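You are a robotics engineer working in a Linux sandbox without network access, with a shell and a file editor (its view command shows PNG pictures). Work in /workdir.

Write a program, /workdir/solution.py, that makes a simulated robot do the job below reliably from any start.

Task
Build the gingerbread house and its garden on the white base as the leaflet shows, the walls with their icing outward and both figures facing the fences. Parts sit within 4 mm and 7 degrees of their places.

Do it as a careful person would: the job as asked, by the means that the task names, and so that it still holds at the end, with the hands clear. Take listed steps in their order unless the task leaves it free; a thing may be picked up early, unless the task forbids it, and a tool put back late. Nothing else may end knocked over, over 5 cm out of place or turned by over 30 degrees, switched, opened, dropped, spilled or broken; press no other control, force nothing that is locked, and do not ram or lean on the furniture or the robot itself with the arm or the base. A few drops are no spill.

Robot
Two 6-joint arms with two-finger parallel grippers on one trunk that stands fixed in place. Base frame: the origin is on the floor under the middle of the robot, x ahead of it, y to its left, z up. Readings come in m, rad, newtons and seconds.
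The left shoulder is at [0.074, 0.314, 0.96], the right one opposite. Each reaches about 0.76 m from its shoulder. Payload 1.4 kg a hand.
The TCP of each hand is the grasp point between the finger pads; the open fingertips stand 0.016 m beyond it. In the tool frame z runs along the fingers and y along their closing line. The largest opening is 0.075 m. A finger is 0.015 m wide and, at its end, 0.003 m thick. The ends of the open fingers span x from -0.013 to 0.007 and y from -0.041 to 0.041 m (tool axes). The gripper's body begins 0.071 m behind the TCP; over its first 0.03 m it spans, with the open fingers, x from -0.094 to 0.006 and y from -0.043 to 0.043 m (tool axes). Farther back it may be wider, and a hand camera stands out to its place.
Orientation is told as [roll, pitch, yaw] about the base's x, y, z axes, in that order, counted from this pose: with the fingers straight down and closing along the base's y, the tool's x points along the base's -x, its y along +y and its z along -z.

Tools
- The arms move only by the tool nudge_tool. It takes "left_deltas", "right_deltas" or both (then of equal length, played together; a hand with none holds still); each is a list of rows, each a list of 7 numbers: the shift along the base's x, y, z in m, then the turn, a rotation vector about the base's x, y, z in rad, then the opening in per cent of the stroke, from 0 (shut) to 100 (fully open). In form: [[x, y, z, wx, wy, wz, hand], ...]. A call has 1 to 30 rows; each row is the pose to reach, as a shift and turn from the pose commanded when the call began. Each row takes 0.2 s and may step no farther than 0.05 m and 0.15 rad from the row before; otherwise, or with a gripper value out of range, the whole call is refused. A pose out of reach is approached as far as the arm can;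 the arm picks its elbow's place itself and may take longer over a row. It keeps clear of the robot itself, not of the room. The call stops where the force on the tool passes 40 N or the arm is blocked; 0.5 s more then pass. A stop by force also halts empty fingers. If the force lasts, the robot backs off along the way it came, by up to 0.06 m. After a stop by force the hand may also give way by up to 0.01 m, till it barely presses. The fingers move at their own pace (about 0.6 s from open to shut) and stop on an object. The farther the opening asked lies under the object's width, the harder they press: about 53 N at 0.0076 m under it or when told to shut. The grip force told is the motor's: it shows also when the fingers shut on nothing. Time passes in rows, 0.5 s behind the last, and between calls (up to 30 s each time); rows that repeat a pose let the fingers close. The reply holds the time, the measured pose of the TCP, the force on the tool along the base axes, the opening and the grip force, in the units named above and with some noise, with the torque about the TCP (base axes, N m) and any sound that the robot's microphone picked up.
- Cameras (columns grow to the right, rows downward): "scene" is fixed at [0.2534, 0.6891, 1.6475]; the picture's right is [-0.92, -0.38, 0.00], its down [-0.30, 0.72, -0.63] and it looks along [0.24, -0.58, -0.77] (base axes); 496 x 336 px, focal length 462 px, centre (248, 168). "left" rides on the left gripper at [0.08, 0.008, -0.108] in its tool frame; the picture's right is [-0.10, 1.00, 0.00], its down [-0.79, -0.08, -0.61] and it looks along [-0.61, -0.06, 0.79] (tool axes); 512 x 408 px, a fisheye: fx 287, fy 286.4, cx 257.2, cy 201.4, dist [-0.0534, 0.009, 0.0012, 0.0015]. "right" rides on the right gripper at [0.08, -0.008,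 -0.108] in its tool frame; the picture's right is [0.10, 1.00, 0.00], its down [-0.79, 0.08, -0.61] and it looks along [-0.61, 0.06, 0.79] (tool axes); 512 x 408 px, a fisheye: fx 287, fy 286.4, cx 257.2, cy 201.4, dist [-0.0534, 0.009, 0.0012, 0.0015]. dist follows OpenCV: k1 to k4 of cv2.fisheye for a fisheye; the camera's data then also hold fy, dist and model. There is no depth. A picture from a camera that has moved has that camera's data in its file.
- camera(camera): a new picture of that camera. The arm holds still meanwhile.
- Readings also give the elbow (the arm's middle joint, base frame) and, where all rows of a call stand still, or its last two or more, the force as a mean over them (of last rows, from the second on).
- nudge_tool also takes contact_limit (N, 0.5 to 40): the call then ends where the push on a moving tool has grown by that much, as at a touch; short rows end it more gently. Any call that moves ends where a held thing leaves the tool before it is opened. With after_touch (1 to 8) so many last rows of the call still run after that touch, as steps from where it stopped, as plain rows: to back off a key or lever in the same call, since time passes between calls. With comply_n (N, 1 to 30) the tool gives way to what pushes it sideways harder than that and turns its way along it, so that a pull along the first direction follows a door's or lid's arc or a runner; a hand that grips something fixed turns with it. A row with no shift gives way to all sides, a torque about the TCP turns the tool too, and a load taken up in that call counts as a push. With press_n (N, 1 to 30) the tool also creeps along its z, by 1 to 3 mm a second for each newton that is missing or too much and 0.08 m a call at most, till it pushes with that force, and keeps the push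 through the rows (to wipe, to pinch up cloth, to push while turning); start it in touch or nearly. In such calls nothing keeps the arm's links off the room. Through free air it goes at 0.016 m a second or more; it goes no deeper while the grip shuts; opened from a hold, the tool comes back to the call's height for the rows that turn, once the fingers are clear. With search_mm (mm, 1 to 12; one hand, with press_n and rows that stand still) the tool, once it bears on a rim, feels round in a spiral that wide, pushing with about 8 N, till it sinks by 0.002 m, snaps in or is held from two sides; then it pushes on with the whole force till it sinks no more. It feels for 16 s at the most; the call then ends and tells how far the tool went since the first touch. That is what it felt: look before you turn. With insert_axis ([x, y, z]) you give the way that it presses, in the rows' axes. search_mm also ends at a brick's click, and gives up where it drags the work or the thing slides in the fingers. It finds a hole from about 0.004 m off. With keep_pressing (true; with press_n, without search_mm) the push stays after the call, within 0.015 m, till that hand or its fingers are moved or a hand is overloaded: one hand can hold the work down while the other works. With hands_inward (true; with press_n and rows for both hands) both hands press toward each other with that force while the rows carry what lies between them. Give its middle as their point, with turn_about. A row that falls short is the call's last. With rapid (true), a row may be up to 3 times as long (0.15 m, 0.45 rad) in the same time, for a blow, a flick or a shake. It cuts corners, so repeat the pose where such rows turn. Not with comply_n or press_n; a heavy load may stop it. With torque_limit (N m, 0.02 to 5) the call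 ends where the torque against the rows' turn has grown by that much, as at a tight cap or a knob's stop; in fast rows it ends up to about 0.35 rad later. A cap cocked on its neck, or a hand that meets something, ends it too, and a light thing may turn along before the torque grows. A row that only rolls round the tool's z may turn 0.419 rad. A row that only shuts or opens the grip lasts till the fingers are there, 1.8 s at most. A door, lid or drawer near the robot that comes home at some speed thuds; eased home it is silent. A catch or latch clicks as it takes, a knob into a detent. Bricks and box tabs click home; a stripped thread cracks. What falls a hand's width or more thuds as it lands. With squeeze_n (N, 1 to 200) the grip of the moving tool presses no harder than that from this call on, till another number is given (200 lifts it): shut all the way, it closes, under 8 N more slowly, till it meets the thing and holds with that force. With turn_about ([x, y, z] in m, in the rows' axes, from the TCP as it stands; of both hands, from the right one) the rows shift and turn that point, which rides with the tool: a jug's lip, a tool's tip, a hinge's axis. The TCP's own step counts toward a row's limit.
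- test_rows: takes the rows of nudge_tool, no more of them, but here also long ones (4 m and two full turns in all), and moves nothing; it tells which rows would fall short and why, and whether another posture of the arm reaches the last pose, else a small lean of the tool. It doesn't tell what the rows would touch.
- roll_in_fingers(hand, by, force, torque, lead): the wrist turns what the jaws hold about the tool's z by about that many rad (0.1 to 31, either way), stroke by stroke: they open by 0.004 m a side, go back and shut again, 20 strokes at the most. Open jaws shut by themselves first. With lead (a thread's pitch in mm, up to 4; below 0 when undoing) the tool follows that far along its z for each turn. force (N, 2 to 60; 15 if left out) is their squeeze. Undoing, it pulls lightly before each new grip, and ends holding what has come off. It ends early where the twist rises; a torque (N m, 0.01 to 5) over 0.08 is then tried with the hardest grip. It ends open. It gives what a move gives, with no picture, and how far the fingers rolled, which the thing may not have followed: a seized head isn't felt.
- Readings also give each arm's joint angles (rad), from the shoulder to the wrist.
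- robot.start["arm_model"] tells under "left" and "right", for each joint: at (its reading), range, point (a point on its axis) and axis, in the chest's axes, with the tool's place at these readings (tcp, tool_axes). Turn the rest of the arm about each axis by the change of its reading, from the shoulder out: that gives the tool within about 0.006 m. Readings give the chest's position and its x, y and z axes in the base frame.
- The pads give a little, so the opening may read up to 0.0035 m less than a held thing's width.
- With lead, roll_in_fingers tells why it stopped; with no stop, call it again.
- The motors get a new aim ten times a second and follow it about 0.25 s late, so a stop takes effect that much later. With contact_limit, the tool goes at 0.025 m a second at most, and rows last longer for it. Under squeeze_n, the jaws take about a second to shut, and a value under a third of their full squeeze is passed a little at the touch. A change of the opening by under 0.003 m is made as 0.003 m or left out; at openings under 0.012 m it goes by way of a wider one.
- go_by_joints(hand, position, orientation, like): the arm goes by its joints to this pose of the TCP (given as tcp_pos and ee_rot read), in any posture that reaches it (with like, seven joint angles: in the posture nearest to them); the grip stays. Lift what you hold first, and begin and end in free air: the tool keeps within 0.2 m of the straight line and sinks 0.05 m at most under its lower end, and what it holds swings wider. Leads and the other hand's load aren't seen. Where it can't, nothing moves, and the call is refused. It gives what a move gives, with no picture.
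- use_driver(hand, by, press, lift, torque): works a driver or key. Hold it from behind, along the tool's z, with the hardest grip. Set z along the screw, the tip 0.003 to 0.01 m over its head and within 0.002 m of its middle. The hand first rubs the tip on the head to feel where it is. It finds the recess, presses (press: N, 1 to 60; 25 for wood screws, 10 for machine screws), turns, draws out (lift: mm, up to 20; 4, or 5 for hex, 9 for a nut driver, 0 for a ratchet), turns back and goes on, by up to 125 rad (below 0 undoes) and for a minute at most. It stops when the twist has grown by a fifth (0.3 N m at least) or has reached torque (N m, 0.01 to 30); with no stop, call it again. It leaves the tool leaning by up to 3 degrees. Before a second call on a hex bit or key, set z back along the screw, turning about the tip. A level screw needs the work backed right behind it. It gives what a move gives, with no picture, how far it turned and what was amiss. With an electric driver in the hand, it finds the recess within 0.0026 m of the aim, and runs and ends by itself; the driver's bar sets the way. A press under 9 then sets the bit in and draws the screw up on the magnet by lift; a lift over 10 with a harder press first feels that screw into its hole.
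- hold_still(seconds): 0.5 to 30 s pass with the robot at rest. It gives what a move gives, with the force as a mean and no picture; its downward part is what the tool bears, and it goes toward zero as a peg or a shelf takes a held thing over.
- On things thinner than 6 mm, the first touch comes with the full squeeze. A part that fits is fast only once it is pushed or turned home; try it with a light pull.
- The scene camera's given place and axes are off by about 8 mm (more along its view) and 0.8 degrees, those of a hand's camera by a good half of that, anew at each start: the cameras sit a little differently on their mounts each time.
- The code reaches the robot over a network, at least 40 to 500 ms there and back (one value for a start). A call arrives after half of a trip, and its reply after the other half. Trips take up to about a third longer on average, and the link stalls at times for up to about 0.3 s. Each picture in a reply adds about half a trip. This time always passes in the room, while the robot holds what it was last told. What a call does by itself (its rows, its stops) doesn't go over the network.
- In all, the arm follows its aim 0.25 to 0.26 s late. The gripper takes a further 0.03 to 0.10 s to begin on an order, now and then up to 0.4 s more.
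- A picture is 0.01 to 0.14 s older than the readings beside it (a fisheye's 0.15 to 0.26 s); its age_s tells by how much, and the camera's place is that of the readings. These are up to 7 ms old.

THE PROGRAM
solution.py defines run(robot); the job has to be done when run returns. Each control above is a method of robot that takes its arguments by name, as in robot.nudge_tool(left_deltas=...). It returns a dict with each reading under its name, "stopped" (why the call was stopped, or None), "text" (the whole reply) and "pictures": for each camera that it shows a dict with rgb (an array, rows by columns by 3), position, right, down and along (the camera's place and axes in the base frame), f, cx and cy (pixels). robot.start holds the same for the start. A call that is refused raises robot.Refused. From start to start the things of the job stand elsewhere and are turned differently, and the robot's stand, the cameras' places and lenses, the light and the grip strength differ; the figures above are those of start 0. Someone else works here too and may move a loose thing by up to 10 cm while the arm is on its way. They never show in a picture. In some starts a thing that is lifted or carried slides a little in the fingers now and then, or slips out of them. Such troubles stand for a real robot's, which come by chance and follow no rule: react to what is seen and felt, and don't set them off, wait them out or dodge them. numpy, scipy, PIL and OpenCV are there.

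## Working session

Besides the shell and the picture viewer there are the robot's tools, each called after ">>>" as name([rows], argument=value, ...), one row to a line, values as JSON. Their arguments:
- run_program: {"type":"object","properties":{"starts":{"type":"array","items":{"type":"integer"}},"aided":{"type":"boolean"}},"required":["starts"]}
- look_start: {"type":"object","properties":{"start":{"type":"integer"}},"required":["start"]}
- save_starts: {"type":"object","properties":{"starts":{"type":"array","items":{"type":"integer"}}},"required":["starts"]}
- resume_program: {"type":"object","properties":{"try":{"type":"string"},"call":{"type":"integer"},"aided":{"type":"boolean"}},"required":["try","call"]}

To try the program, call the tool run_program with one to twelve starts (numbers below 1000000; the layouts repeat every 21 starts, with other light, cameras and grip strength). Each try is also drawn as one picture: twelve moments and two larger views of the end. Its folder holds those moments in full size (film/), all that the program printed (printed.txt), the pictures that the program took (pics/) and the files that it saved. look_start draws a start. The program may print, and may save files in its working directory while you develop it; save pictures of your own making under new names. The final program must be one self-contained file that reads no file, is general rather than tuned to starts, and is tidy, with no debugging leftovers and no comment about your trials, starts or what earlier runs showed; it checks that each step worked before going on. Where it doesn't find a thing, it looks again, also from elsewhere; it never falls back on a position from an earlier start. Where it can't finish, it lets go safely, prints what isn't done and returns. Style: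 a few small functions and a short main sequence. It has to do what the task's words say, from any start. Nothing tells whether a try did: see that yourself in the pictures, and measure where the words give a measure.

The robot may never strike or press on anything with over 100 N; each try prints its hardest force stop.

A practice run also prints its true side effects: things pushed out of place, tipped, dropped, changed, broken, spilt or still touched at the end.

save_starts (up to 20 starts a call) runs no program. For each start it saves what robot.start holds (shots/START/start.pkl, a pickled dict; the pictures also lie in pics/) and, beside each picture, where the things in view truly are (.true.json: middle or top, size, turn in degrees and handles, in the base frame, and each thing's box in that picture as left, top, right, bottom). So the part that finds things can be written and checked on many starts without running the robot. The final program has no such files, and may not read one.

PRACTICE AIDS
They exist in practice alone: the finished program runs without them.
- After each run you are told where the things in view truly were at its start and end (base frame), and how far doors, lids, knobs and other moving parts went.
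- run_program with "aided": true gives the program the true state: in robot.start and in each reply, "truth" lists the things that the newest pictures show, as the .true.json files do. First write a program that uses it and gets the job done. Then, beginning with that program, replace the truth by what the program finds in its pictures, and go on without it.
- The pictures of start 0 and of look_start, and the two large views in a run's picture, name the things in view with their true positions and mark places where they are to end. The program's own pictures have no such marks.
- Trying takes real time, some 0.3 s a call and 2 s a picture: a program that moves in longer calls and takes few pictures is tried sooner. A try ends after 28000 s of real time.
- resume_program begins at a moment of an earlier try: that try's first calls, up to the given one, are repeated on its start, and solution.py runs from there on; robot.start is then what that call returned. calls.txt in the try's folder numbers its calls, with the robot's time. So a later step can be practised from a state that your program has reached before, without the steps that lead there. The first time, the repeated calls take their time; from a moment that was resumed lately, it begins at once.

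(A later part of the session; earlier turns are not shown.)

>>> run_program(starts=[336,338,339,341,345,346,348,349,351,352,354,355], aided=true)

```text
start 336: the program ran to its end; ended at 2197 s after 733 calls; force stops 0; side effects: none; picture: runs/047_start336/film.png
truly, at the start (base frame, m): gingerbread gable middle [0.685, 0.295, 0.807], turned -90.0 degrees; gingerbread wall middle [0.575, 0.295, 0.784], turned -90.0 degrees; gingerbread roof panel middle [0.555, -0.172, 0.764], turned 96.0 degrees; gingerbread figure middle [0.46, 0.337, 0.787], turned -90.0 degrees; wafer fence middle [0.43, 0.105, 0.772], turned -90.0 degrees; gingerbread gable middle [0.63, 0.295, 0.807], turned -90.0 degrees; gingerbread wall middle [0.52, 0.295, 0.784], turned -90.0 degrees; gingerbread roof panel middle [0.72, -0.196, 0.764], turned -44.0 degrees; gingerbread figure middle [0.46, 0.253, 0.787], turned -90.0 degrees; wafer fence middle [0.43, -0.005, 0.772], turned -90.0 degrees; chocolate chimney middle [0.469, 0.076, 0.772], turned 18.0 degrees; forked tree half middle [0.43, -0.115, 0.792], turned -90.0 degrees; pointed tree half middle [0.43, -0.218, 0.799], turned -90.0 degrees; peppermint stick middle [0.5, -0.235, 0.787], turned -90.0 degrees
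truly, at the end (base frame, m): gingerbread gable middle [0.551, 0.05, 0.815], turned -89.0 degrees; gingerbread wall middle [0.6, 0.095, 0.792], turned -179.0 degrees; gingerbread roof panel middle [0.599, 0.088, 0.854], turned -89.0 degrees; gingerbread figure middle [0.563, 0.163, 0.795], turned -89.0 degrees; wafer fence middle [0.476, -0.003, 0.78], turned -89.0 degrees; gingerbread gable middle [0.65, 0.051, 0.815], turned 91.0 degrees; gingerbread wall middle [0.601, 0.007, 0.792], turned 1.0 degrees; gingerbread roof panel middle [0.601, 0.013, 0.854], turned -89.0 degrees; gingerbread figure middle [0.522, -0.064, 0.795], turned -89.0 degrees; wafer fence middle [0.475, 0.101, 0.78], turned -89.0 degrees; chocolate chimney middle [0.6, 0.05, 0.888], turned 91.0 degrees; forked tree half middle [0.607, -0.062, 0.8], turned -89.0 degrees; pointed tree half middle [0.607, -0.063, 0.807], turned -179.0 degrees; peppermint stick middle [0.478, 0.17, 0.795], turned 2.0 degrees
The house and its garden are built.

start 338: the program ran to its end; ended at 1855 s after 640 calls; force stops 0; side effects: none; picture: runs/047_start338/film.png
truly, at the start (base frame, m): gingerbread gable middle [0.535, 0.145, 0.807], turned -90.0 degrees; gingerbread wall middle [0.425, 0.145, 0.784], turned -90.0 degrees; gingerbread roof panel middle [0.437, -0.348, 0.764], turned 0.0 degrees; gingerbread figure middle [0.31, 0.187, 0.787], turned -90.0 degrees; wafer fence middle [0.28, -0.045, 0.772], turned -90.0 degrees; gingerbread gable middle [0.48, 0.145, 0.807], turned -90.0 degrees; gingerbread wall middle [0.37, 0.145, 0.784], turned -90.0 degrees; gingerbread roof panel middle [0.566, -0.368, 0.764], turned 151.0 degrees; gingerbread figure middle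 [0.31, 0.103, 0.787], turned -90.0 degrees; wafer fence middle [0.28, -0.155, 0.772], turned -90.0 degrees; chocolate chimney middle [0.635, -0.233, 0.755], turned 18.0 degrees; forked tree half middle [0.28, -0.265, 0.792], turned -90.0 degrees; pointed tree half middle [0.28, -0.368, 0.799], turned -90.0 degrees; peppermint stick middle [0.35, -0.385, 0.787], turned -90.0 degrees; pastry board middle [0.42, -0.1, 0.754], turned -90.0 degrees; grooved house base middle [0.46, -0.1, 0.763], turned -90.0 degrees
truly, at the end (base frame, m): gingerbread gable middle [0.545, -0.101, 0.815], turned 90.0 degrees; gingerbread wall middle [0.495, -0.056, 0.792], turned 180.0 degrees; gingerbread roof panel middle [0.497, -0.138, 0.854], turned -90.0 degrees; gingerbread figure middle [0.46, 0.012, 0.795], turned -90.0 degrees; wafer fence middle [0.37, -0.049, 0.78], turned -90.0 degrees; gingerbread gable middle [0.446, -0.1, 0.815], turned -90.0 degrees; gingerbread wall middle [0.495, -0.144, 0.792], turned 0.0 degrees; gingerbread roof panel middle [0.495, -0.063, 0.854], turned -90.0 degrees; gingerbread figure middle [0.415, -0.215, 0.795], turned -90.0 degrees; wafer fence middle [0.37, -0.153, 0.78], turned -90.0 degrees; chocolate chimney middle [0.496, -0.1, 0.888], turned -90.0 degrees; forked tree half middle [0.5, -0.214, 0.8], turned -90.0 degrees; pointed tree half middle [0.5, -0.214, 0.807], turned 0.0 degrees; peppermint stick middle [0.375, 0.02, 0.795], turned -90.0 degrees
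The house and its garden are built.

start 339: the program ran to its end; ended at 2057 s after 670 calls; force stops 0; side effects: none; picture: runs/047_start339/film.png
truly, at the start (base frame, m): gingerbread gable middle [0.635, 0.195, 0.807], turned -90.0 degrees; gingerbread wall middle [0.525, 0.195, 0.784], turned -90.0 degrees; gingerbread roof panel middle [0.537, -0.298, 0.764], turned 0.0 degrees; gingerbread figure middle [0.41, 0.237, 0.787], turned -90.0 degrees; wafer fence middle [0.38, 0.005, 0.772], turned -90.0 degrees; gingerbread gable middle [0.58, 0.195, 0.807], turned -90.0 degrees; gingerbread wall middle [0.47, 0.195, 0.784], turned -90.0 degrees; gingerbread roof panel middle [0.647, -0.298, 0.764], turned 0.0 degrees; gingerbread figure middle [0.41, 0.153, 0.787], turned -90.0 degrees; wafer fence middle [0.38, -0.105, 0.772], turned -90.0 degrees; chocolate chimney middle [0.416, -0.354, 0.772], turned -84.0 degrees; forked tree half middle [0.38, -0.215, 0.792], turned -90.0 degrees; pointed tree half middle [0.38, -0.318, 0.799], turned -90.0 degrees; peppermint stick middle [0.45, -0.335, 0.787], turned -90.0 degrees; pastry board middle [0.52, -0.05, 0.754], turned -90.0 degrees; grooved house base middle [0.56, -0.05, 0.763], turned -90.0 degrees
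truly, at the end (base frame, m): gingerbread gable middle [0.504, -0.049, 0.815], turned -92.0 degrees; gingerbread roof panel middle [0.554, -0.013, 0.854], turned 88.0 degrees; gingerbread figure middle [0.522, 0.063, 0.795], turned -92.0 degrees; wafer fence middle [0.43, 0.007, 0.78], turned -92.0 degrees; gingerbread gable middle [0.603, -0.052, 0.815], turned 88.0 degrees; gingerbread wall middle [0.552, -0.095, 0.792], turned -2.0 degrees; gingerbread roof panel middle [0.552, -0.088, 0.854], turned 88.0 degrees; gingerbread figure middle [0.469, -0.161, 0.795], turned -92.0 degrees; wafer fence middle [0.427, -0.098, 0.78], turned -92.0 degrees; chocolate chimney middle [0.554, -0.051, 0.888], turned -92.0 degrees; forked tree half middle [0.555, -0.164, 0.8], turned -92.0 degrees; pointed tree half middle [0.555, -0.164, 0.807], turned -2.0 degrees; peppermint stick middle [0.437, 0.074, 0.795], turned -93.0 degrees
The house and its garden are built.

start 341: the program ran to its end; ended at 2161 s after 764 calls; force stops 0; side effects: none; picture: runs/047_start341/film.png
truly, at the start (base frame, m): gingerbread gable middle [0.685, 0.245, 0.807], turned -90.0 degrees; gingerbread wall middle [0.575, 0.245, 0.784], turned -90.0 degrees; gingerbread roof panel middle [0.587, -0.248, 0.764], turned 0.0 degrees; gingerbread figure middle [0.46, 0.287, 0.787], turned -90.0 degrees; wafer fence middle [0.43, 0.055, 0.772], turned -90.0 degrees; gingerbread gable middle [0.63, 0.245, 0.807], turned -90.0 degrees; gingerbread wall middle [0.52, 0.245, 0.784], turned -90.0 degrees; gingerbread roof panel middle [0.708, -0.263, 0.764], turned 36.0 degrees; gingerbread figure middle [0.46, 0.203, 0.787], turned -90.0 degrees; wafer fence middle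 [0.43, -0.055, 0.772], turned -90.0 degrees; chocolate chimney middle [0.467, -0.232, 0.772], turned 101.0 degrees; forked tree half middle [0.43, -0.165, 0.792], turned -90.0 degrees; pointed tree half middle [0.43, -0.268, 0.799], turned -90.0 degrees; peppermint stick middle [0.5, -0.285, 0.787], turned -90.0 degrees; pastry board middle [0.57, 0.0, 0.754], turned -90.0 degrees; grooved house base middle [0.61, 0.0, 0.763], turned -90.0 degrees
truly, at the end (base frame, m): gingerbread gable middle [0.555, -0.005, 0.815], turned -92.0 degrees; gingerbread wall middle [0.606, 0.038, 0.792], turned 178.0 degrees; gingerbread roof panel middle [0.605, 0.031, 0.854], turned 88.0 degrees; gingerbread figure middle [0.574, 0.107, 0.795], turned -92.0 degrees; wafer fence middle [0.481, 0.049, 0.78], turned -92.0 degrees; gingerbread gable middle [0.654, -0.008, 0.815], turned 88.0 degrees; gingerbread wall middle [0.603, -0.051, 0.792], turned -2.0 degrees; gingerbread roof panel middle [0.605, -0.044, 0.854], turned 88.0 degrees; gingerbread figure middle [0.521, -0.118, 0.795], turned -92.0 degrees; wafer fence middle [0.478, -0.054, 0.78], turned -92.0 degrees; chocolate chimney middle [0.604, -0.007, 0.888], turned -92.0 degrees; forked tree half middle [0.605, -0.121, 0.8], turned 88.0 degrees; pointed tree half middle [0.605, -0.12, 0.807], turned 178.0 degrees; peppermint stick middle [0.489, 0.118, 0.795], turned -92.0 degrees
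The house and its garden are built.

start 345: the program ran to its end; ended at 1138 s after 367 calls; force stops 0; side effects: ginger gable0 on the floor; picture: runs/047_start345/film.png
truly, at the start (base frame, m): gingerbread gable middle [0.685, 0.145, 0.807], turned -90.0 degrees; gingerbread wall middle [0.575, 0.145, 0.784], turned -90.0 degrees; gingerbread roof panel middle [0.587, -0.348, 0.764], turned 0.0 degrees; gingerbread figure middle [0.46, 0.187, 0.787], turned -90.0 degrees; wafer fence middle [0.43, -0.045, 0.772], turned -90.0 degrees; gingerbread gable middle [0.63, 0.145, 0.807], turned -90.0 degrees; gingerbread wall middle [0.52, 0.145, 0.784], turned -90.0 degrees; gingerbread roof panel middle [0.703, -0.354, 0.764], turned 151.0 degrees; gingerbread figure middle [0.46, 0.103, 0.787], turned -90.0 degrees; wafer fence middle [0.43, -0.155, 0.772], turned -90.0 degrees; chocolate chimney middle [0.518, -0.346, 0.772], turned -15.0 degrees; forked tree half middle [0.43, -0.265, 0.792], turned -90.0 degrees; pointed tree half middle [0.43, -0.368, 0.799], turned -90.0 degrees; peppermint stick middle [0.5, -0.385, 0.787], turned -90.0 degrees
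truly, at the end (base frame, m): gingerbread gable middle [0.333, 0.015, 0.003], turned 133.0 degrees; gingerbread wall middle [0.575, 0.145, 0.784], turned -90.0 degrees; gingerbread roof panel middle [0.587, -0.348, 0.764], turned 0.0 degrees; gingerbread figure middle [0.46, 0.187, 0.787], turned -90.0 degrees; wafer fence middle [0.43, -0.045, 0.772], turned -90.0 degrees; gingerbread gable middle [0.652, -0.102, 0.815], turned 88.0 degrees; gingerbread wall middle [0.52, 0.145, 0.784], turned -90.0 degrees; gingerbread roof panel middle [0.703, -0.354, 0.764], turned 151.0 degrees; gingerbread figure middle [0.46, 0.103, 0.787], turned -90.0 degrees; wafer fence middle [0.433, -0.155, 0.772], turned -90.0 degrees; chocolate chimney middle [0.518, -0.346, 0.772], turned -15.0 degrees; forked tree half middle [0.43, -0.265, 0.792], turned -90.0 degrees; pointed tree half middle [0.43, -0.368, 0.799], turned -90.0 degrees; peppermint stick middle [0.5, -0.385, 0.787], turned -90.0 degrees
Stopped, as the gable was not found.
Not in place: gable, wall, wall, figure, figure, fence, fence, forked tree, pointed tree, stick, roof, roof, chimney

start 346: the program ran to its end; ended at 2213 s after 740 calls; force stops 0; side effects: none; picture: runs/047_start346/film.png
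truly, at the start (base frame, m): gingerbread gable middle [0.635, 0.195, 0.807], turned -90.0 degrees; gingerbread wall middle [0.525, 0.195, 0.784], turned -90.0 degrees; gingerbread roof panel middle [0.514, -0.258, 0.764], turned 90.0 degrees; gingerbread figure middle [0.41, 0.237, 0.787], turned -90.0 degrees; wafer fence middle [0.38, 0.005, 0.772], turned -90.0 degrees; gingerbread gable middle [0.58, 0.195, 0.807], turned -90.0 degrees; gingerbread wall middle [0.47, 0.195, 0.784], turned -90.0 degrees; gingerbread roof panel middle [0.647, -0.298, 0.764], turned 0.0 degrees; gingerbread figure middle [0.41, 0.153, 0.787], turned -90.0 degrees; wafer fence middle [0.38, -0.105, 0.772], turned -90.0 degrees; chocolate chimney middle [0.418, -0.092, 0.772], turned -94.0 degrees; forked tree half middle [0.38, -0.215, 0.792], turned -90.0 degrees; pointed tree half middle [0.38, -0.318, 0.799], turned -90.0 degrees; peppermint stick middle [0.45, -0.335, 0.787], turned -90.0 degrees; pastry board middle [0.52, -0.05, 0.754], turned -90.0 degrees; grooved house base middle [0.56, -0.05, 0.763], turned -90.0 degrees
truly, at the end (base frame, m): gingerbread gable middle [0.503, -0.048, 0.815], turned -92.0 degrees; gingerbread wall middle [0.551, -0.093, 0.792], turned -2.0 degrees; gingerbread roof panel middle [0.552, -0.012, 0.854], turned 88.0 degrees; gingerbread figure middle [0.521, 0.064, 0.795], turned -92.0 degrees; wafer fence middle [0.429, 0.007, 0.78], turned -92.0 degrees; gingerbread gable middle [0.602, -0.051, 0.815], turned 88.0 degrees; gingerbread roof panel middle [0.55, -0.087, 0.854], turned 88.0 degrees; gingerbread figure middle [0.469, -0.161, 0.795], turned -92.0 degrees; wafer fence middle [0.426, -0.097, 0.78], turned 88.0 degrees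; chocolate chimney middle [0.552, -0.049, 0.888], turned 88.0 degrees; forked tree half middle [0.554, -0.164, 0.8], turned 88.0 degrees; pointed tree half middle [0.554, -0.163, 0.807], turned -2.0 degrees; peppermint stick middle [0.436, 0.074, 0.795], turned -93.0 degrees
The house and its garden are built.

start 348: the program ran to its end; ended at 2406 s after 792 calls; force stops 0; side effects: none; picture: runs/047_start348/film.png
truly, at the start (base frame, m): gingerbread gable middle [0.635, 0.195, 0.807], turned -90.0 degrees; gingerbread wall middle [0.525, 0.195, 0.784], turned -90.0 degrees; gingerbread roof panel middle [0.537, -0.298, 0.764], turned 0.0 degrees; gingerbread figure middle [0.41, 0.237, 0.787], turned -90.0 degrees; wafer fence middle [0.38, 0.005, 0.772], turned -90.0 degrees; gingerbread gable middle [0.58, 0.195, 0.807], turned -90.0 degrees; gingerbread wall middle [0.47, 0.195, 0.784], turned -90.0 degrees; gingerbread roof panel middle [0.695, -0.353, 0.764], turned -94.0 degrees; gingerbread figure middle [0.41, 0.153, 0.787], turned -90.0 degrees; wafer fence middle [0.38, -0.105, 0.772], turned -90.0 degrees; chocolate chimney middle [0.734, -0.185, 0.753], turned -97.0 degrees; forked tree half middle [0.38, -0.215, 0.792], turned -90.0 degrees; pointed tree half middle [0.38, -0.318, 0.799], turned -90.0 degrees; peppermint stick middle [0.45, -0.335, 0.787], turned -90.0 degrees; pastry board middle [0.52, -0.05, 0.754], turned -90.0 degrees; grooved house base middle [0.56, -0.05, 0.763], turned -90.0 degrees
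truly, at the end (base frame, m): gingerbread gable middle [0.502, -0.047, 0.815], turned -92.0 degrees; gingerbread wall middle [0.554, -0.005, 0.792], turned 178.0 degrees; gingerbread roof panel middle [0.549, -0.086, 0.854], turned -92.0 degrees; gingerbread figure middle [0.52, 0.064, 0.795], turned -92.0 degrees; wafer fence middle [0.429, 0.006, 0.78], turned -92.0 degrees; gingerbread gable middle [0.602, -0.051, 0.815], turned 88.0 degrees; gingerbread wall middle [0.551, -0.094, 0.792], turned -2.0 degrees; gingerbread roof panel middle [0.555, -0.011, 0.854], turned -92.0 degrees; gingerbread figure middle [0.469, -0.16, 0.795], turned -92.0 degrees; wafer fence middle [0.426, -0.097, 0.78], turned -92.0 degrees; chocolate chimney middle [0.552, -0.049, 0.888], turned -92.0 degrees; forked tree half middle [0.554, -0.163, 0.8], turned -92.0 degrees; pointed tree half middle [0.553, -0.163, 0.807], turned -2.0 degrees; peppermint stick middle [0.435, 0.074, 0.795], turned -92.0 degrees
truly, parts that move: linen top drawer slides from 0 (shut) to 230 (open) mm: -0 at the start, -0 to -0 on the way, -0 at the end
The house and its garden are built.

start 349: the program ran to its end; ended at 1154 s after 380 calls; force stops 0; side effects: none; picture: runs/047_start349/film.png
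truly, at the start (base frame, m): gingerbread gable middle [0.685, 0.295, 0.807], turned -90.0 degrees; gingerbread wall middle [0.575, 0.295, 0.784], turned -90.0 degrees; gingerbread roof panel middle [0.587, -0.198, 0.764], turned 0.0 degrees; gingerbread figure middle [0.46, 0.337, 0.787], turned -90.0 degrees; wafer fence middle [0.43, 0.105, 0.772], turned -90.0 degrees; gingerbread gable middle [0.63, 0.295, 0.807], turned -90.0 degrees; gingerbread wall middle [0.52, 0.295, 0.784], turned -90.0 degrees; gingerbread roof panel middle [0.732, -0.195, 0.764], turned 61.0 degrees; gingerbread figure middle [0.46, 0.253, 0.787], turned -90.0 degrees; wafer fence middle [0.43, -0.005, 0.772], turned -90.0 degrees; chocolate chimney middle [0.498, -0.158, 0.772], turned -90.0 degrees; forked tree half middle [0.43, -0.115, 0.792], turned -90.0 degrees; pointed tree half middle [0.43, -0.218, 0.799], turned -90.0 degrees; peppermint stick middle [0.5, -0.235, 0.787], turned -90.0 degrees; pastry board middle [0.57, 0.05, 0.754], turned -90.0 degrees; grooved house base middle [0.61, 0.05, 0.763], turned -90.0 degrees
truly, at the end (base frame, m): gingerbread gable middle [0.553, 0.049, 0.815], turned -89.0 degrees; gingerbread wall middle [0.601, 0.096, 0.792], turned -179.0 degrees; gingerbread roof panel middle [0.61, 0.07, 0.803], turned -179.0 degrees; gingerbread figure middle [0.46, 0.337, 0.787], turned -90.0 degrees; wafer fence middle [0.43, 0.105, 0.772], turned -90.0 degrees; gingerbread gable middle [0.655, 0.051, 0.815], turned 91.0 degrees; gingerbread wall middle [0.603, 0.004, 0.792], turned 1.0 degrees; gingerbread roof panel middle [0.732, -0.195, 0.764], turned 62.0 degrees; gingerbread figure middle [0.46, 0.253, 0.787], turned -90.0 degrees;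 wafer fence middle [0.43, -0.005, 0.772], turned -90.0 degrees; chocolate chimney middle [0.498, -0.158, 0.772], turned -90.0 degrees; forked tree half middle [0.43, -0.115, 0.792], turned -90.0 degrees; pointed tree half middle [0.43, -0.218, 0.799], turned -90.0 degrees; peppermint stick middle [0.5, -0.235, 0.787], turned -90.0 degrees
Stopped, as the roof was not found.
Not in place: figure, figure, fence, fence, forked tree, pointed tree, stick, roof, roof, chimney

start 351: the program ran to its end; ended at 1703 s after 586 calls; force stops 0; side effects: none; picture: runs/047_start351/film.png
truly, at the start (base frame, m): gingerbread gable middle [0.585, 0.345, 0.807], turned -90.0 degrees; gingerbread wall middle [0.475, 0.345, 0.784], turned -90.0 degrees; gingerbread roof panel middle [0.487, -0.148, 0.764], turned 0.0 degrees; gingerbread figure middle [0.36, 0.387, 0.787], turned -90.0 degrees; wafer fence middle [0.33, 0.155, 0.772], turned -90.0 degrees; gingerbread gable middle [0.53, 0.345, 0.807], turned -90.0 degrees; gingerbread wall middle [0.42, 0.345, 0.784], turned -90.0 degrees; gingerbread roof panel middle [0.597, -0.148, 0.764], turned 0.0 degrees; gingerbread figure middle [0.36, 0.303, 0.787], turned -90.0 degrees; wafer fence middle [0.33, 0.045, 0.772], turned -90.0 degrees; chocolate chimney middle [0.685, -0.091, 0.753], turned -63.0 degrees; forked tree half middle [0.33, -0.065, 0.792], turned -90.0 degrees; pointed tree half middle [0.33, -0.168, 0.799], turned -90.0 degrees; peppermint stick middle [0.4, -0.185, 0.787], turned -90.0 degrees; pastry board middle [0.47, 0.1, 0.754], turned -90.0 degrees; grooved house base middle [0.51, 0.1, 0.763], turned -90.0 degrees
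truly, at the end (base frame, m): gingerbread gable middle [0.495, 0.1, 0.815], turned -90.0 degrees; gingerbread wall middle [0.545, 0.055, 0.792], turned 0.0 degrees; gingerbread roof panel middle [0.545, 0.138, 0.854], turned 90.0 degrees; gingerbread figure middle [0.51, 0.212, 0.795], turned -90.0 degrees; wafer fence middle [0.42, 0.152, 0.78], turned -90.0 degrees; gingerbread gable middle [0.595, 0.1, 0.815], turned 90.0 degrees; gingerbread roof panel middle [0.546, 0.062, 0.854], turned 90.0 degrees; gingerbread figure middle [0.465, -0.014, 0.795], turned -90.0 degrees; wafer fence middle [0.42, 0.048, 0.78], turned -90.0 degrees; chocolate chimney middle [0.546, 0.1, 0.888], turned -90.0 degrees; forked tree half middle [0.55, -0.014, 0.8], turned -90.0 degrees; pointed tree half middle [0.551, -0.014, 0.807], turned -180.0 degrees; peppermint stick middle [0.425, 0.22, 0.795], turned -90.0 degrees
The house and its garden are built.

start 352: the program ran to its end; ended at 2528 s after 835 calls; force stops 0; side effects: none; picture: runs/047_start352/film.png
truly, at the start (base frame, m): gingerbread gable middle [0.685, 0.245, 0.807], turned -90.0 degrees; gingerbread wall middle [0.575, 0.245, 0.784], turned -90.0 degrees; gingerbread roof panel middle [0.587, -0.248, 0.764], turned 0.0 degrees; gingerbread figure middle [0.46, 0.287, 0.787], turned -90.0 degrees; wafer fence middle [0.43, 0.055, 0.772], turned -90.0 degrees; gingerbread gable middle [0.63, 0.245, 0.807], turned -90.0 degrees; gingerbread wall middle [0.52, 0.245, 0.784], turned -90.0 degrees; gingerbread roof panel middle [0.757, -0.237, 0.763], turned -9.0 degrees; gingerbread figure middle [0.46, 0.203, 0.787], turned -90.0 degrees; wafer fence middle [0.43, -0.055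, 0.772], turned -90.0 degrees; chocolate chimney middle [0.483, -0.199, 0.772], turned 79.0 degrees; forked tree half middle [0.43, -0.165, 0.792], turned -90.0 degrees; pointed tree half middle [0.43, -0.268, 0.799], turned -90.0 degrees; peppermint stick middle [0.5, -0.285, 0.787], turned -90.0 degrees
truly, at the end (base frame, m): gingerbread gable middle [0.553, 0.003, 0.815], turned -88.0 degrees; gingerbread wall middle [0.601, 0.049, 0.792], turned -178.0 degrees; gingerbread roof panel middle [0.602, 0.042, 0.854], turned 92.0 degrees; gingerbread figure middle [0.564, 0.116, 0.795], turned -88.0 degrees; wafer fence middle [0.476, 0.052, 0.78], turned -88.0 degrees; gingerbread gable middle [0.652, 0.006, 0.815], turned 92.0 degrees; gingerbread wall middle [0.604, -0.04, 0.792], turned 2.0 degrees; gingerbread roof panel middle [0.603, -0.033, 0.854], turned -88.0 degrees; gingerbread figure middle [0.526, -0.112, 0.795], turned -88.0 degrees; wafer fence middle [0.479, -0.052, 0.78], turned -88.0 degrees; chocolate chimney middle [0.602, 0.005, 0.888], turned 92.0 degrees; forked tree half middle [0.611, -0.109, 0.8], turned 91.0 degrees; pointed tree half middle [0.611, -0.109, 0.807], turned -179.0 degrees; peppermint stick middle [0.478, 0.121, 0.795], turned -88.0 degrees
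The house and its garden are built.

start 354: the program ran to its end; ended at 1663 s after 590 calls; force stops 0; side effects: none; picture: runs/047_start354/film.png
truly, at the start (base frame, m): gingerbread gable middle [0.585, 0.195, 0.807], turned -90.0 degrees; gingerbread wall middle [0.475, 0.195, 0.784], turned -90.0 degrees; gingerbread roof panel middle [0.487, -0.298, 0.764], turned 0.0 degrees; gingerbread figure middle [0.36, 0.237, 0.787], turned -90.0 degrees; wafer fence middle [0.33, 0.005, 0.772], turned -90.0 degrees; gingerbread gable middle [0.53, 0.195, 0.807], turned -90.0 degrees; gingerbread wall middle [0.42, 0.195, 0.784], turned -90.0 degrees; gingerbread roof panel middle [0.597, -0.298, 0.764], turned 0.0 degrees; gingerbread figure middle [0.36, 0.153, 0.787], turned -90.0 degrees; wafer fence middle [0.33, -0.105, 0.772], turned -90.0 degrees; chocolate chimney middle [0.363, -0.094, 0.772], turned 90.0 degrees; forked tree half middle [0.33, -0.215, 0.792], turned -90.0 degrees; pointed tree half middle [0.33, -0.318, 0.799], turned -90.0 degrees; peppermint stick middle [0.4, -0.335, 0.787], turned -90.0 degrees; pastry board middle [0.47, -0.05, 0.754], turned -90.0 degrees; grooved house base middle [0.51, -0.05, 0.763], turned -90.0 degrees
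truly, at the end (base frame, m): gingerbread gable middle [0.495, -0.05, 0.815], turned -90.0 degrees; gingerbread wall middle [0.545, -0.006, 0.792], turned -180.0 degrees; gingerbread roof panel middle [0.542, -0.012, 0.854], turned -90.0 degrees; gingerbread figure middle [0.51, 0.062, 0.795], turned -90.0 degrees; wafer fence middle [0.42, 0.002, 0.78], turned -90.0 degrees; gingerbread gable middle [0.595, -0.05, 0.815], turned 90.0 degrees; gingerbread wall middle [0.545, -0.094, 0.792], turned 0.0 degrees; gingerbread roof panel middle [0.546, -0.088, 0.854], turned 90.0 degrees; gingerbread figure middle [0.465, -0.164, 0.795], turned -90.0 degrees; wafer fence middle [0.42, -0.102, 0.78], turned -90.0 degrees; chocolate chimney middle [0.546, -0.05, 0.888], turned 90.0 degrees; forked tree half middle [0.55, -0.164, 0.8], turned -90.0 degrees; pointed tree half middle [0.55, -0.164, 0.807], turned 0.0 degrees; peppermint stick middle [0.425, 0.07, 0.795], turned -90.0 degrees
The house and its garden are built.

start 355: the program ran to its end; ended at 1712 s after 605 calls; force stops 0; side effects: none; picture: runs/047_start355/film.png
truly, at the start (base frame, m): gingerbread gable middle [0.585, 0.145, 0.807], turned -90.0 degrees; gingerbread wall middle [0.475, 0.145, 0.784], turned -90.0 degrees; gingerbread roof panel middle [0.487, -0.348, 0.764], turned 0.0 degrees; gingerbread figure middle [0.36, 0.187, 0.787], turned -90.0 degrees; wafer fence middle [0.33, -0.045, 0.772], turned -90.0 degrees; gingerbread gable middle [0.53, 0.145, 0.807], turned -90.0 degrees; gingerbread wall middle [0.42, 0.145, 0.784], turned -90.0 degrees; gingerbread roof panel middle [0.597, -0.348, 0.764], turned 0.0 degrees; gingerbread figure middle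 [0.36, 0.103, 0.787], turned -90.0 degrees; wafer fence middle [0.33, -0.155, 0.772], turned -90.0 degrees; chocolate chimney middle [0.369, -0.425, 0.772], turned -156.0 degrees; forked tree half middle [0.33, -0.265, 0.792], turned -90.0 degrees; pointed tree half middle [0.33, -0.368, 0.799], turned -90.0 degrees; peppermint stick middle [0.4, -0.385, 0.787], turned -90.0 degrees; pastry board middle [0.47, -0.1, 0.754], turned -90.0 degrees; grooved house base middle [0.51, -0.1, 0.763], turned -90.0 degrees
truly, at the end (base frame, m): gingerbread gable middle [0.492, -0.101, 0.815], turned -90.0 degrees; gingerbread roof panel middle [0.543, -0.063, 0.854], turned -90.0 degrees; gingerbread figure middle [0.51, 0.012, 0.795], turned -90.0 degrees; wafer fence middle [0.42, -0.048, 0.78], turned -90.0 degrees; gingerbread gable middle [0.595, -0.101, 0.815], turned 90.0 degrees; gingerbread wall middle [0.545, -0.145, 0.792], turned 0.0 degrees; gingerbread roof panel middle [0.545, -0.138, 0.854], turned 90.0 degrees; gingerbread figure middle [0.465, -0.214, 0.795], turned -90.0 degrees; wafer fence middle [0.42, -0.153, 0.78], turned -90.0 degrees; chocolate chimney middle [0.545, -0.101, 0.888], turned -90.0 degrees; forked tree half middle [0.55, -0.215, 0.8], turned -90.0 degrees; pointed tree half middle [0.55, -0.214, 0.807], turned 0.0 degrees; peppermint stick middle [0.425, 0.02, 0.795], turned -89.0 degrees
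The house and its garden are built.
```

```bash
cd /workdir && python3 dev/sum.py 047 | cut -c1-260
```

```text
== 047_start336 layout 0 legs 20 hovers 27  end real 4248 cpu 544 clock 2197
    gable [160] pinch 38.0 > 7.6 mm 8.6 N 1.2 s 
    chimney [413] placed 0.85 off 0.78 [ 0.4 -3.1 0. ] [ 0.2 -0.4 0. ] | est-true [-2.9 4.8 0. ] yaw 0.7 tilt 0/0
    chimney [419] placed 0.72 off 0.81 [-0.7 -3.2 -0.1] [-0. 0.6 -1.3] | est-true [-3.1 4.7 -0.1] yaw -0.8 tilt 1/0
    stick [607] MISHAP the robot is in the way of its left arm
    audit [733] SCORE gab 0.7/0 gab 0.6/0 wal 0.8/0 wal 0.9/0 roo 0.9/0 roo 0.7/0 chi 0.6/0 for 1.3/0 poi 0.3/0 fig 0.8/0 fig 1.0/0 sti 1.5/0 fen 1.1/0 fen 0.6/0 base moved 45.0
== 047_start338 layout 2 legs 17 hovers 28  end real 3977 cpu 601 clock 1855
    audit [640] SCORE gab 1.1/0 gab 0.5/0 wal 0.5/0 wal 0.5/0 roo 1.2/0 roo 2.0/0 chi 1.0/0 for 0.0/0 poi 0.2/0 fig 1.0/0 fig 0.0/0 sti 0.0/0 fen 1.0/0 fen 1.0/0 base moved 0.0
== 047_start339 layout 3 legs 17 hovers 29  end real 4226 cpu 611 clock 2056
    gable [127] hovers 5
    audit [670] SCORE gab 0.6/0 gab 0.7/0 wal 0.5/0 wal 0.7/0 roo 1.0/0 roo 0.6/0 chi 1.3/0 for 1.1/0 poi 1.1/0 fig 0.4/0 fig 0.1/0 sti 0.3/0 fen 0.9/0 fen 0.8/0 base moved 42.0
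== 047_start341 layout 5 legs 20 hovers 31  end real 4487 cpu 616 clock 2160
    gable [154] pinch 40.1 > 7.5 mm 8.8 N 1.0 s 
    gable [186] hovers 4
    roof [376] MISHAP the roof is lost
    roof [405] MISHAP the roof is lost
    audit [752] placed 0.28 off 0.26 [ 0. -0.6 -0.7] [ 0.3 -0.1 -0. ] | est-true [ 2. -2.2 -0.9] yaw -0.5 tilt 0/0
    audit [757] placed 0.35 off 0.22 [ 0.4 -0.6 -0.5] [0.3 0.9 0.1] | est-true [ 4.2 -0. -0.7] yaw -0.5 tilt 1/0
    audit [764] SCORE gab 0.5/0 gab 0.7/0 wal 0.6/0 wal 0.5/0 roo 1.7/0 roo 1.4/0 chi 1.3/0 for 1.2/0 poi 1.1/0 fig 0.6/0 fig 0.1/0 sti 0.3/0 fen 1.4/0 fen 0.4/0 base moved 40.3
== 047_start345 layout 9 legs 5 hovers 12  end real 2514 cpu 356 clock 1138
    gable [101] placed 0.77 off 0.82 [-0.1 3.2 -0.3] [-0. 0.3 0.2] | est-true [15.7 -2.9 -0.3] yaw 0.6 tilt 0/0
    gable [140] MISHAP the gable does not go into its place
    gable [140] hovers 5
    gable [224] MISHAP the gable has shifted in the fingers
    gable [241] placed 0.03 off 0.75 [ 1.9 -2.6 0.3] [-0.1 -0.3 0.7] | est-true [-168.7 -81.9 14.3] yaw 2.2 tilt 0/0
    gable [247] placed 0.06 off 1.31 [-0.1 -3.3 -1.3] [ 1.3 -2.4 6.6] | est-true [-173.2 -83.5 12.6] yaw 8.0 tilt 3/0
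    gable [247] MISHAP the gable is lost
    gable [365] NOT DONE the gable was not found
    gable [367] SCORE gab 1.0/0 gab 0.7/0 wal MISSING wal MISSING roo MISSING roo MISSING chi MISSING for MISSING poi MISSING fig MISSING fig MISSING sti MISSING fen MISSING fen MISSING base moved 42.0
== 047_start346 layout 10 legs 17 hovers 33  end real 4569 cpu 620 clock 2213
    gable [238] hovers 5
    audit [740] SCORE gab 0.5/0 gab 0.7/0 wal 0.6/0 wal 0.8/0 roo 2.5/0 roo 1.7/0 chi 1.0/0 for 0.7/0 poi 0.4/0 fig 0.6/0 fig 0.9/0 sti 1.5/0 fen 0.9/0 fen 0.4/0 base moved 42.0
== 047_start348 layout 12 legs 22 hovers 29  end real 4859 cpu 783 clock 2406
    chimney [452] MISHAP the chimney has shifted in the fingers
    chimney [510] placed 0.34 off 0.68 [-2.6 -0.7 -0. ] [ 0.1 0.1 -0.7] | est-true [-4.5 12.1 -0. ] yaw 0.5 tilt 0/0
    chimney [517] placed 0.85 off 2.64 [-10.7 0.1 0.7] [-0.2 0.5 -1. ] | est-true [ 3.9 10.8 0.7] yaw 0.0 tilt 1/0
    audit [792] SCORE gab 0.6/0 gab 0.7/0 wal 0.5/0 wal 0.7/0 roo 1.7/0 roo 2.2/0 chi 0.2/0 for 1.1/0 poi 0.4/0 fig 1.0/0 fig 0.9/0 sti 1.5/0 fen 1.1/0 fen 0.8/0 base moved 43.0
== 047_start349 layout 13 legs 5 hovers 6  end real 2234 cpu 278 clock 1154
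    gable [125] pinch 38.1 > 7.3 mm 7.3 N 1.0 s 
    roof [266] MISHAP the roof is lost
    roof [378] NOT DONE the roof was not found
    roof [380] SCORE gab 3.6/4 gab 0.6/0 wal 1.9/4 wal 1.1/4 roo MISSING roo MISSING chi MISSING for MISSING poi MISSING fig MISSING fig MISSING sti MISSING fen MISSING fen MISSING base moved 43.0
== 047_start351 layout 15 legs 15 hovers 21  end real 3665 cpu 504 clock 1703
    roof [258] hovers 4
    chimney [289] placed 0.72 off 0.78 [-0.2 2.8 2.1] [1.3 0.8 0.2] | est-true [-3.5 1.2 0.1] yaw 11.3 tilt 89/90
    chimney [294] placed 0.75 off 0.82 [-0.1 3.5 1.8] [ 2.2 -0.1 0.6] | est-true [-3.3 0.8 -0.1] yaw 12.4 tilt 90/90
    fence [571] placed 0.28 off 0.13 [ 0.3 0.2 -1. ] [-0.2 0.5 -0.2] | est-true [-4.2 1. -1.3] yaw -0.0 tilt 1/0
    audit [586] SCORE gab 0.5/0 gab 0.5/0 wal 0.5/0 wal 0.5/0 roo 0.4/0 roo 1.1/0 chi 1.0/0 for 0.0/0 poi 1.0/0 fig 0.0/0 fig 0.0/0 sti 0.0/0 fen 0.2/0 fen 0.2/0 base moved 0.0
== 047_start352 layout 16 legs 22 hovers 37  end real 4930 cpu 727 clock 2527
    gable [137] hovers 4
    gable [150] pinch 33.1 > 7.6 mm 7.5 N 1.1 s 
    roof [326] rake 52 22.0 180 [-1. -0.1 0. ] [ 0.3 15. 5.4 2. 15.5 15.2] [ 2.8 2. 61.8]
    roof [353] MISHAP the roof is lost
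    roof [371] MISHAP the roof is lost
    roof [402] MISHAP the roof does not go into its place
    chimney [455] MISHAP the chimney is lost
    chimney [497] placed 0.80 off 0.88 [ 3.2 -2.1 -0.5] [-0.3 -0.8 0.6] | est-true [ 5.2 0.5 -0.5] yaw 3.0 tilt 1/0
    chimney [533] placed 0.72 off 0.84 [-2.9 -1.5 0.1] [ 0. -0.4 0.1] | est-true [0.9 4.9 0.1] yaw 2.4 tilt 0/0
    audit [829] placed 0.33 off 0.44 [ 0.8 -0.6 1.6] [-0.3 -0.8 0.2] | est-true [3.3 0.2 1.4] yaw 2.4 tilt 1/0
    audit [835] SCORE gab 1.0/0 gab 0.7/0 wal 0.8/0 wal 0.9/0 roo 1.5/0 roo 1.3/0 chi 1.0/0 for 1.1/1 poi 1.1/1 fig 1.1/0 fig 0.1/0 sti 0.9/0 fen 0.9/0 fen 1.3/0 base moved 42.2
== 047_start354 layout 18 legs 16 hovers 26  end real 3590 cpu 492 clock 1663
    audit [590] SCORE gab 0.5/0 gab 0.5/0 wal 0.5/0 wal 0.5/0 roo 3.0/0 roo 1.1/0 chi 1.0/0 for 0.0/0 poi 0.2/0 fig 0.0/0 fig 0.0/0 sti 0.0/0 fen 0.2/0 fen 0.2/0 base moved 0.0
== 047_start355 layout 19 legs 16 hovers 28  end real 3604 cpu 527 clock 1712
    gable [82] placed 0.34 off 0.40 [-0.1 0.4 -1. ] [1.3 2.5 0.2] | est-true [ -4.2 -18.3 -1. ] yaw -2.4 tilt 3/0
    audit [605] SCORE gab 1.1/0 gab 3.6/4 wal 1.1/0 wal 0.5/0 roo 2.4/0 roo 0.4/0 chi 1.0/0 for 1.0/0 poi 0.2/0 fig 0.0/0 fig 0.0/0 sti 0.0/0 fen 0.2/0 fen 1.0/0 base moved 0.0
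```

```bash
cd /workdir && cat dev/lg.py | head -30; grep -n "MISHAP\|NOT DONE\|lifted\|cost" runs/047_start345/printed.txt | head -40; ls runs/047_start345 | head -20
```

```text
# usage: lg.py run a b [pattern]; compact log lines of calls a..b
import sys,glob,re
d=glob.glob('/workdir/runs/'+sys.argv[1].replace('_','_start'))[0]
for l in open(d+'/out.txt'):
    m=re.match(r'\[(\d+)\]',l)
    if m and int(sys.argv[2])<=int(m[1])<=int(sys.argv[3]) and not re.search(r' look [\[(]| guess |left the tool',l) and (len(sys.argv)<5 or re.search(sys.argv[4],l)):
        print(re.sub(r' +',' ',l.rstrip()).replace('[ ','[').replace(' ]',']').replace('est-true','e-t')[:160])
calls.txt
ck_101.pkl
ck_140.pkl
ck_164.pkl
ck_205.pkl
ck_224.pkl
ck_25.pkl
ck_366.pkl
ck_37.pkl
film
film.png
log.pkl
out.txt
pics
printed.txt
solution.py
```

```bash
cd /workdir && python3 dev/lg.py 047_345 37 250 | cut -c1-150 | head -120
```

```text
[37] CHECKPOINT found real 206 cpu 31 clock 111
[45] cage [-1.1 -0.1 -2.7] [0.1 -0.2 -0.]
[46] cage [0.6 0.8 1.9] [-0.5 -0. 0.1]
[47] cage [0.4 -0.2 0.9] [-0.1 -0.1 -0.]
[48] ledge [-0.3 -1.6 -5.2] [0.3 -0.3 -0.1]
[51] cage [-1.1 -1.7 -4.3] [0.3 -0.3 -0.]
[52] cage [-0.3 -0.1 0.6] [0.1 0.1 -0.1]
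[53] ledge [0.1 0. -0.7] [-0. 0.2 -0.]
[54] pinch 28.1 > 15.9 mm 27.8 N 0.9 s
[54] pull -5.0 0.0 [-3.7, -3.8, 0.3] [0. 0. 0.] [0. 0. 0.]
[55] pull -4.3 12.0 [6.2, 1.5, 0.7] [-0.5 0.7 -0.3] [1.5 -0.7 -0.1]
[56] pull -2.8 24.0 [7.5, 1.0, -0.6] [-0.9 2.2 0.] [3.5 -1.1 -0.3]
[57] pull -0.4 36.0 [11.7, 2.0, -3.2] [-2. 4.6 -0.] [5.5 -1.5 -0.1]
[58] pull 9.9 48.0 [10.0, 1.9, -1.8] [-2.7 14.9 0.5] [6.3 -1.5 0.4]
[59] pull 22.7 60.0 [8.6, 1.0, -1.9] [-3.3 27.7 0.] [6.2 -1.6 0.7]
[60] pull 34.5 72.0 [9.0, 1.8, -2.8] [-3.8 39.5 0.2] [6.3 -1.6 0.9]
[61] pull 42.5 79.6 [8.7, 0.5, -3.0] [-4.2 47.5 -0.2] [6.2 -1.5 1.]
[66] base [-42.2 1. 0.] [0. 0. -1.6]
[66] gable [0. -30. 70.] l c19.1 tilt 59 camdn lean -9/0 open 31/27 to [-36. -88.]
[72] rest 0.58 [1.2 -0.9 -0.8] [-0.2 -0.2 -0.6] | e-t [11.7 -1.9 -0.8] yaw 0.2 tilt 0/0
[74] cage [0.4 0.6 -2.3] [-0.2 0.1 -0.]
[75] cage [-0.7 0.3 0.8] [0. -0.2 0.]
[77] pinch 31.1 > 6.7 mm 3.5 N 1.0 s
[78] lifted 6.7 mm 3.5 N
[83] hold 0.66 0.69 4.2 N [0.2 -1.9 -0.2] [0.1 -0.2 0.] | e-t [14.7 -3. 0.5] yaw 0.9 tilt 1/0
[83] stance 0.0 > 0.0 lean 0
[87] hold 0.60 4.9 N [-0.1 -0.6 -1.9] [0.8 -0.1 -0.2] | e-t [14.7 -3.2 1.4] yaw 0.9 tilt 1/0
[87] hover [-0.6 2.7 4.4] [0.8 -0.2 -0.3]
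[87] stance 0.0 > 0.0 lean 0
[90] hold 0.64 4.0 N [0. -1.8 -0.2] [-0.1 -0.1 -0.1] | e-t [14.2 -3.3 0.] yaw 0.6 tilt 1/1
[90] hover [-0.2 0.9 4.] [-0.7 0. 0.4]
[91] home [0.1 -0. -0.2] [-0.9 0.1 0.3]
[95] placed 0.71 off 0.55 [0.1 1.9 -0.3] [-0.3 0.1 0.7] | e-t [15.2 -3.3 -0.3] yaw 0.9 tilt 0/0
[101] placed 0.77 off 0.82 [-0.1 3.2 -0.3] [-0. 0.3 0.2] | e-t [15.7 -2.9 -0.3] yaw 0.6 tilt 0/0
[101] CHECKPOINT put real 585 cpu 76 clock 281
[101] gable [0. 0. 80.] r c5.7 tilt 59 camdn lean 0/12 open 27/34 to [84. 0.]
[107] rest 0.51 [0.1 -0.9 -0.3] [-0.4 -0.5 0.3] | e-t [15.4 -3.3 -0.6] yaw 0.9 tilt 0/0
[109] cage [1.6 -0.9 0.9] [0.1 -0.2 -0.3]
[110] pinch 27.0 > 6.7 mm 3.9 N 1.0 s
[111] lifted 6.7 mm 4.4 N
[118] hold 0.51 0.53 4.4 N [0.2 -1.1 2.6] [0.5 0. 0.2] | e-t [15.7 -1.4 -0.5] yaw 1.4 tilt 11/11
[118] stance 2.2 > 2.1 lean 12
[123] hold 0.45 3.7 N [0.1 3.4 2.3] [3.4 0. 0.3] | e-t [16.4 -0.7 -1.] yaw 2.5 tilt 12/12
[123] hover [-0.2 6.1 11.2] [2.9 0.1 -0.5]
[123] stance 2.1 > 2.2 lean 12
[126] hold 0.35 0.48 4.0 N [0.4 3.9 3.5] [4.1 -0. 0.1] | e-t [15.4 -0.1 -3.2] yaw 2.5 tilt 12/12
[126] hover [1.1 2.6 16.9] [0.8 -0.2 -0.1]
[126] stance 2.2 > 2.3 lean 12
[131] hold 0.49 4.3 N [0.4 6.2 4.2] [5.6 -0.1 0.2] | e-t [16. -0.8 -0.1] yaw 1.5 tilt 12/12
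[131] hover [0.7 3.6 21.] [1.3 -0.4 -0.2]
[131] stance 2.3 > 2.6 lean 12
[136] hold 0.41 0.46 3.7 N [0.3 10.9 3.] [8.4 0. 0.3] | e-t [16.5 -0.9 -1.1] yaw 1.8 tilt 12/12
[136] hover [-0.3 6. 10.1] [2.6 0.1 -0.1]
[136] stance 2.6 > 7.0 lean 15
[139] hold 0.42 0.44 4.0 N [0.5 10.9 4.1] [8.9 -0.1 0.3] | e-t [15. -0.9 -0.9] yaw 1.5 tilt 15/15
[139] hover [2.8 1.1 20.8] [0.6 -0.3 -0.1]
[139] stance 7.0 > 13.5 lean 18
[140] MISHAP the gable does not go into its place
[140] CHECKPOINT put real 910 cpu 114 clock 404
[140] gable [-0. 1. 77.] r c13.6 tilt 68 camdn lean 0/0 open 26/26 to [-14. 0.]
[146] hold 0.51 3.6 N [0.8 10.1 4.6] [8.7 -0.3 0.4] | e-t [15.7 -2.5 0.6] yaw 1.5 tilt 0/1
[146] stance 2.8 > 3.0 lean 0.0
[150] hold 0.49 3.4 N [0.6 10.6 4.6] [8.7 -0.3 0.4] | e-t [15.2 -2.1 -0.] yaw 1.5 tilt 0/1
[150] hover [-0.1 2.4 18.] [0. 0.1 0.1]
[150] stance 3.0 > 2.9 lean 0.0
[154] hold 0.50 4.3 N [0.6 11. 4.4] [8.8 -0.2 0.4] | e-t [14.9 -2.6 -0.2] yaw 1.5 tilt 0/1
[154] hover [1.1 0.9 16.8] [-0.1 -0.1 0.1]
[155] stir [-0.3 -1. 11.4] [-0.2 0.4 0.1]
[157] stir [-1. 1.4 7.2] [0.3 0.2 0.]
[159] hold 0.48 4.1 N [0.2 9.4 3.4] [7.8 0.4 0.1] | e-t [15. -2.6 -0.6] yaw 1.2 tilt 1/0
[159] down [-0.5 -0.1 5.4] [-0.7 0.6 -0.1]
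[160] home [-1.2 -1.6 2.5] [-0.7 1.1 -0.1]
[164] placed 0.57 off 0.07 [-0.3 -0. -0.8] [-0.1 0.4 0.3] | e-t [15.4 -2.9 -0.8] yaw 1.6 tilt 0/0
[164] CHECKPOINT put real 1037 cpu 127 clock 460
[164] gable [0. 0. 80.] r c8.0 tilt 59 camdn lean 0/12 open 27/34 to [84. 0.]
[171] rest 0.46 [-0.6 0.2 -0.7] [-0. 0.4 -0.1] | e-t [16.1 -2.7 -0.7] yaw 1.2 tilt 0/0
[173] cage [-4. 0. -0.8] [0. -0.5 -0.1]
[174] cage [-1.5 -1.2 -0.8] [0.1 -0.3 -0.5]
[175] cage [-0.1 -0.5 -0.5] [-0.1 0. 0.]
[176] pinch 27.0 > 6.7 mm 4.1 N 1.0 s
[177] lifted 6.7 mm 4.3 N
[182] hold 0.56 0.58 4.1 N [0.4 -2.4 -1.9] [-0.2 -0.1 0.3] | e-t [16.7 -1.6 0.1] yaw 1.8 tilt 11/10
[182] stance 2.2 > 2.2 lean 12
[187] hold 0.51 3.9 N [0.4 -0.9 -1.4] [1. -0. 0.2] | e-t [15.4 -1.1 -0.8] yaw 1.5 tilt 12/12
[187] hover [1.1 4.5 16.3] [1.1 -0.2 -0.2]
[187] stance 2.2 > 2.2 lean 12
[193] hold 0.56 3.8 N [0.3 -0.1 -2.2] [1.5 0. 0.2] | e-t [16.2 -1.6 -0.3] yaw 1.6 tilt 12/11
[193] hover [0.2 1.1 17.8] [0.3 -0.2 0.1]
[195] stir [-0.8 0.7 7.8] [0.5 0.3 0.1]
[195] stir [-0.8 0.7 7.8] [0.5 0.3 0.1]
[197] hold 0.47 3.8 N [-0.1 -0.6 -2.6] [1.5 0.4 0.2] | e-t [16.9 -1.5 -0.7] yaw 1.7 tilt 13/12
[197] down [-1.3 0.7 7.5] [0.3 0.6 0.2]
[198] home [-1.8 -1.3 11.3] [0.4 0.7 0.1]
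[205] placed 0.60 off 0.32 [-1.2 0.6 -1.1] [0.3 0.4 -0.2] | e-t [17.5 -1.6 -1.1] yaw 1.2 tilt 0/0
[205] CHECKPOINT put real 1255 cpu 152 clock 564
[205] gable [0. 0. 80.] l c10.5 tilt 59 camdn lean -21/-3 open 38/26 to [-14. 0.]
[212] rest 0.72 [1.6 -0.2 -0.4] [-0.1 -0. -0.3] | e-t [12.3 -0.4 -0.4] yaw 0.5 tilt 0/0
[214] cage [-1.4 3.1 0.1] [-0.4 -0.5 0.7]
[215] cage [-1.6 3.2 -0.8] [-0.2 0.1 0.5]
[216] cage [1.3 -0.8 0.3] [0.1 0.1 -0.1]
[218] pinch 38.1 > 7.0 mm 5.1 N 1.0 s
[219] lifted 6.7 mm 3.6 N
[224] hold 0.28 0.82 3.0 N [0.3 16.8 -11.3] [13. 0.1 -0.5] | e-t [15. -2.3 0.3] yaw -0.9 tilt 14/15
[224] stance 0.4 > 9.5 lean 0.0
[224] MISHAP the gable has shifted in the fingers
[224] CHECKPOINT put real 1375 cpu 169 clock 616
[224] gable [-0. 4. 93.] l c16.4 tilt 72 camdn lean 0/0 open 26/26 to [-100. -80.]
[230] hold 0.75 3.6 N [0.3 18.4 -11.1] [14.1 0.1 -0.4] | e-t [16.3 -3.7 -0.4] yaw 0.4 tilt 2/2
[230] stance 0.0 > 0.0 lean 0
[236] hold 0.74 3.8 N [0.4 18.8 -10.7] [14. 0. -0.4] | e-t [15.3 -4.2 -0.3] yaw 0.3 tilt 0/0
[236] hover [0.7 1.9 5.7] [0. -0.3 0.]
[237] home [-0.1 2.7 1.1] [0. -0.1 0.1]
[241] placed 0.03 off 0.75 [1.9 -2.6 0.3] [-0.1 -0.3 0.7] | e-t [-168.7 -81.9 14.3] yaw 2.2 tilt 0/0
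[247] placed 0.06 off 1.31 [-0.1 -3.3 -1.3] [1.3 -2.4 6.6] | e-t [-173.2 -83.5 12.6] yaw 8.0 tilt 3/0
[247] MISHAP the gable is lost
```

```bash
cd /workdir && python3 dev/lg.py 047_349 225 290 | cut -c1-170 | head -60; grep -n "left the tool" runs/047_start349/out.txt | cut -c1-200 | tail -5
```

```text
[228] rest 0.95 [0.4 -0.9 -0.1] [-0.2 0.6 -0.3] | e-t [22.7 3.2 -0.7] yaw 2.7 tilt 0/0
[230] cage [-4.7 -2.6 -3.8] [0.3 -0.7 -0.2]
[231] cage [-1.1 1.1 -1.] [-0.2 -0.1 -0.2]
[232] pinch 40.0 > 18.8 mm 3.6 N 1.1 s
[233] lifted 18.5 mm 3.2 N
[239] hold 0.77 0.78 3.7 N [0.7 0. -1.] [-0.2 -0.1 -0.2] | e-t [13. -1.9 -0.2] yaw 2.7 tilt 1/0
[239] stance 0.0 > 0.0 lean 0
[243] hold 0.86 3.1 N [0.7 -0.1 -1.1] [-0.3 -0.1 -0.3] | e-t [12.7 -2.1 -0.9] yaw 2.8 tilt 0/0
[243] hover [-1.2 -1.4 5.1] [0.1 0. -0.5]
[243] stance 0.0 > 0.0 lean 0
[246] hold 0.85 3.4 N [0.6 0.1 -1.] [-0.3 -0. -0.4] | e-t [12.3 -1.5 -0.6] yaw 2.2 tilt 1/1
[246] hover [-1.7 1.1 4.4] [0.5 0.2 -0.1]
[247] again [-1.8 1.8 0.7] [0.5 0.4 -0.2]
[249] home [-0.7 0.5 0.3] [0.4 0.2 -0.1]
[253] placed 0.88 off 0.16 [-0.7 -0. -0.7] [0.1 0.3 -0.1] | e-t [12.2 -1.4 -0.7] yaw 2.3 tilt 0/0
[253] CHECKPOINT put real 1431 cpu 160 clock 698
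[253] roof [0. 0. 19.] l c3.0 tilt 15 camdn lean 0/0 open 40/40 to [35. 30.]
[259] rest 0.90 [-1.1 0. -0.4] [-0. 0.1 0.1] | e-t [11.9 -1.8 -0.4] yaw 2.4 tilt 0/0
[261] cage [-0.2 -0.9 1.3] [0.1 -0.1 0.1]
[262] pinch 40.0 > 18.8 mm 3.6 N 1.0 s
[263] lifted 18.8 mm 3.7 N
[266] MISHAP the roof is lost
167:[265] STOPPED stopped in row 9 (left hand): the held thing left the tool; the commanded pose is now the measured one
```

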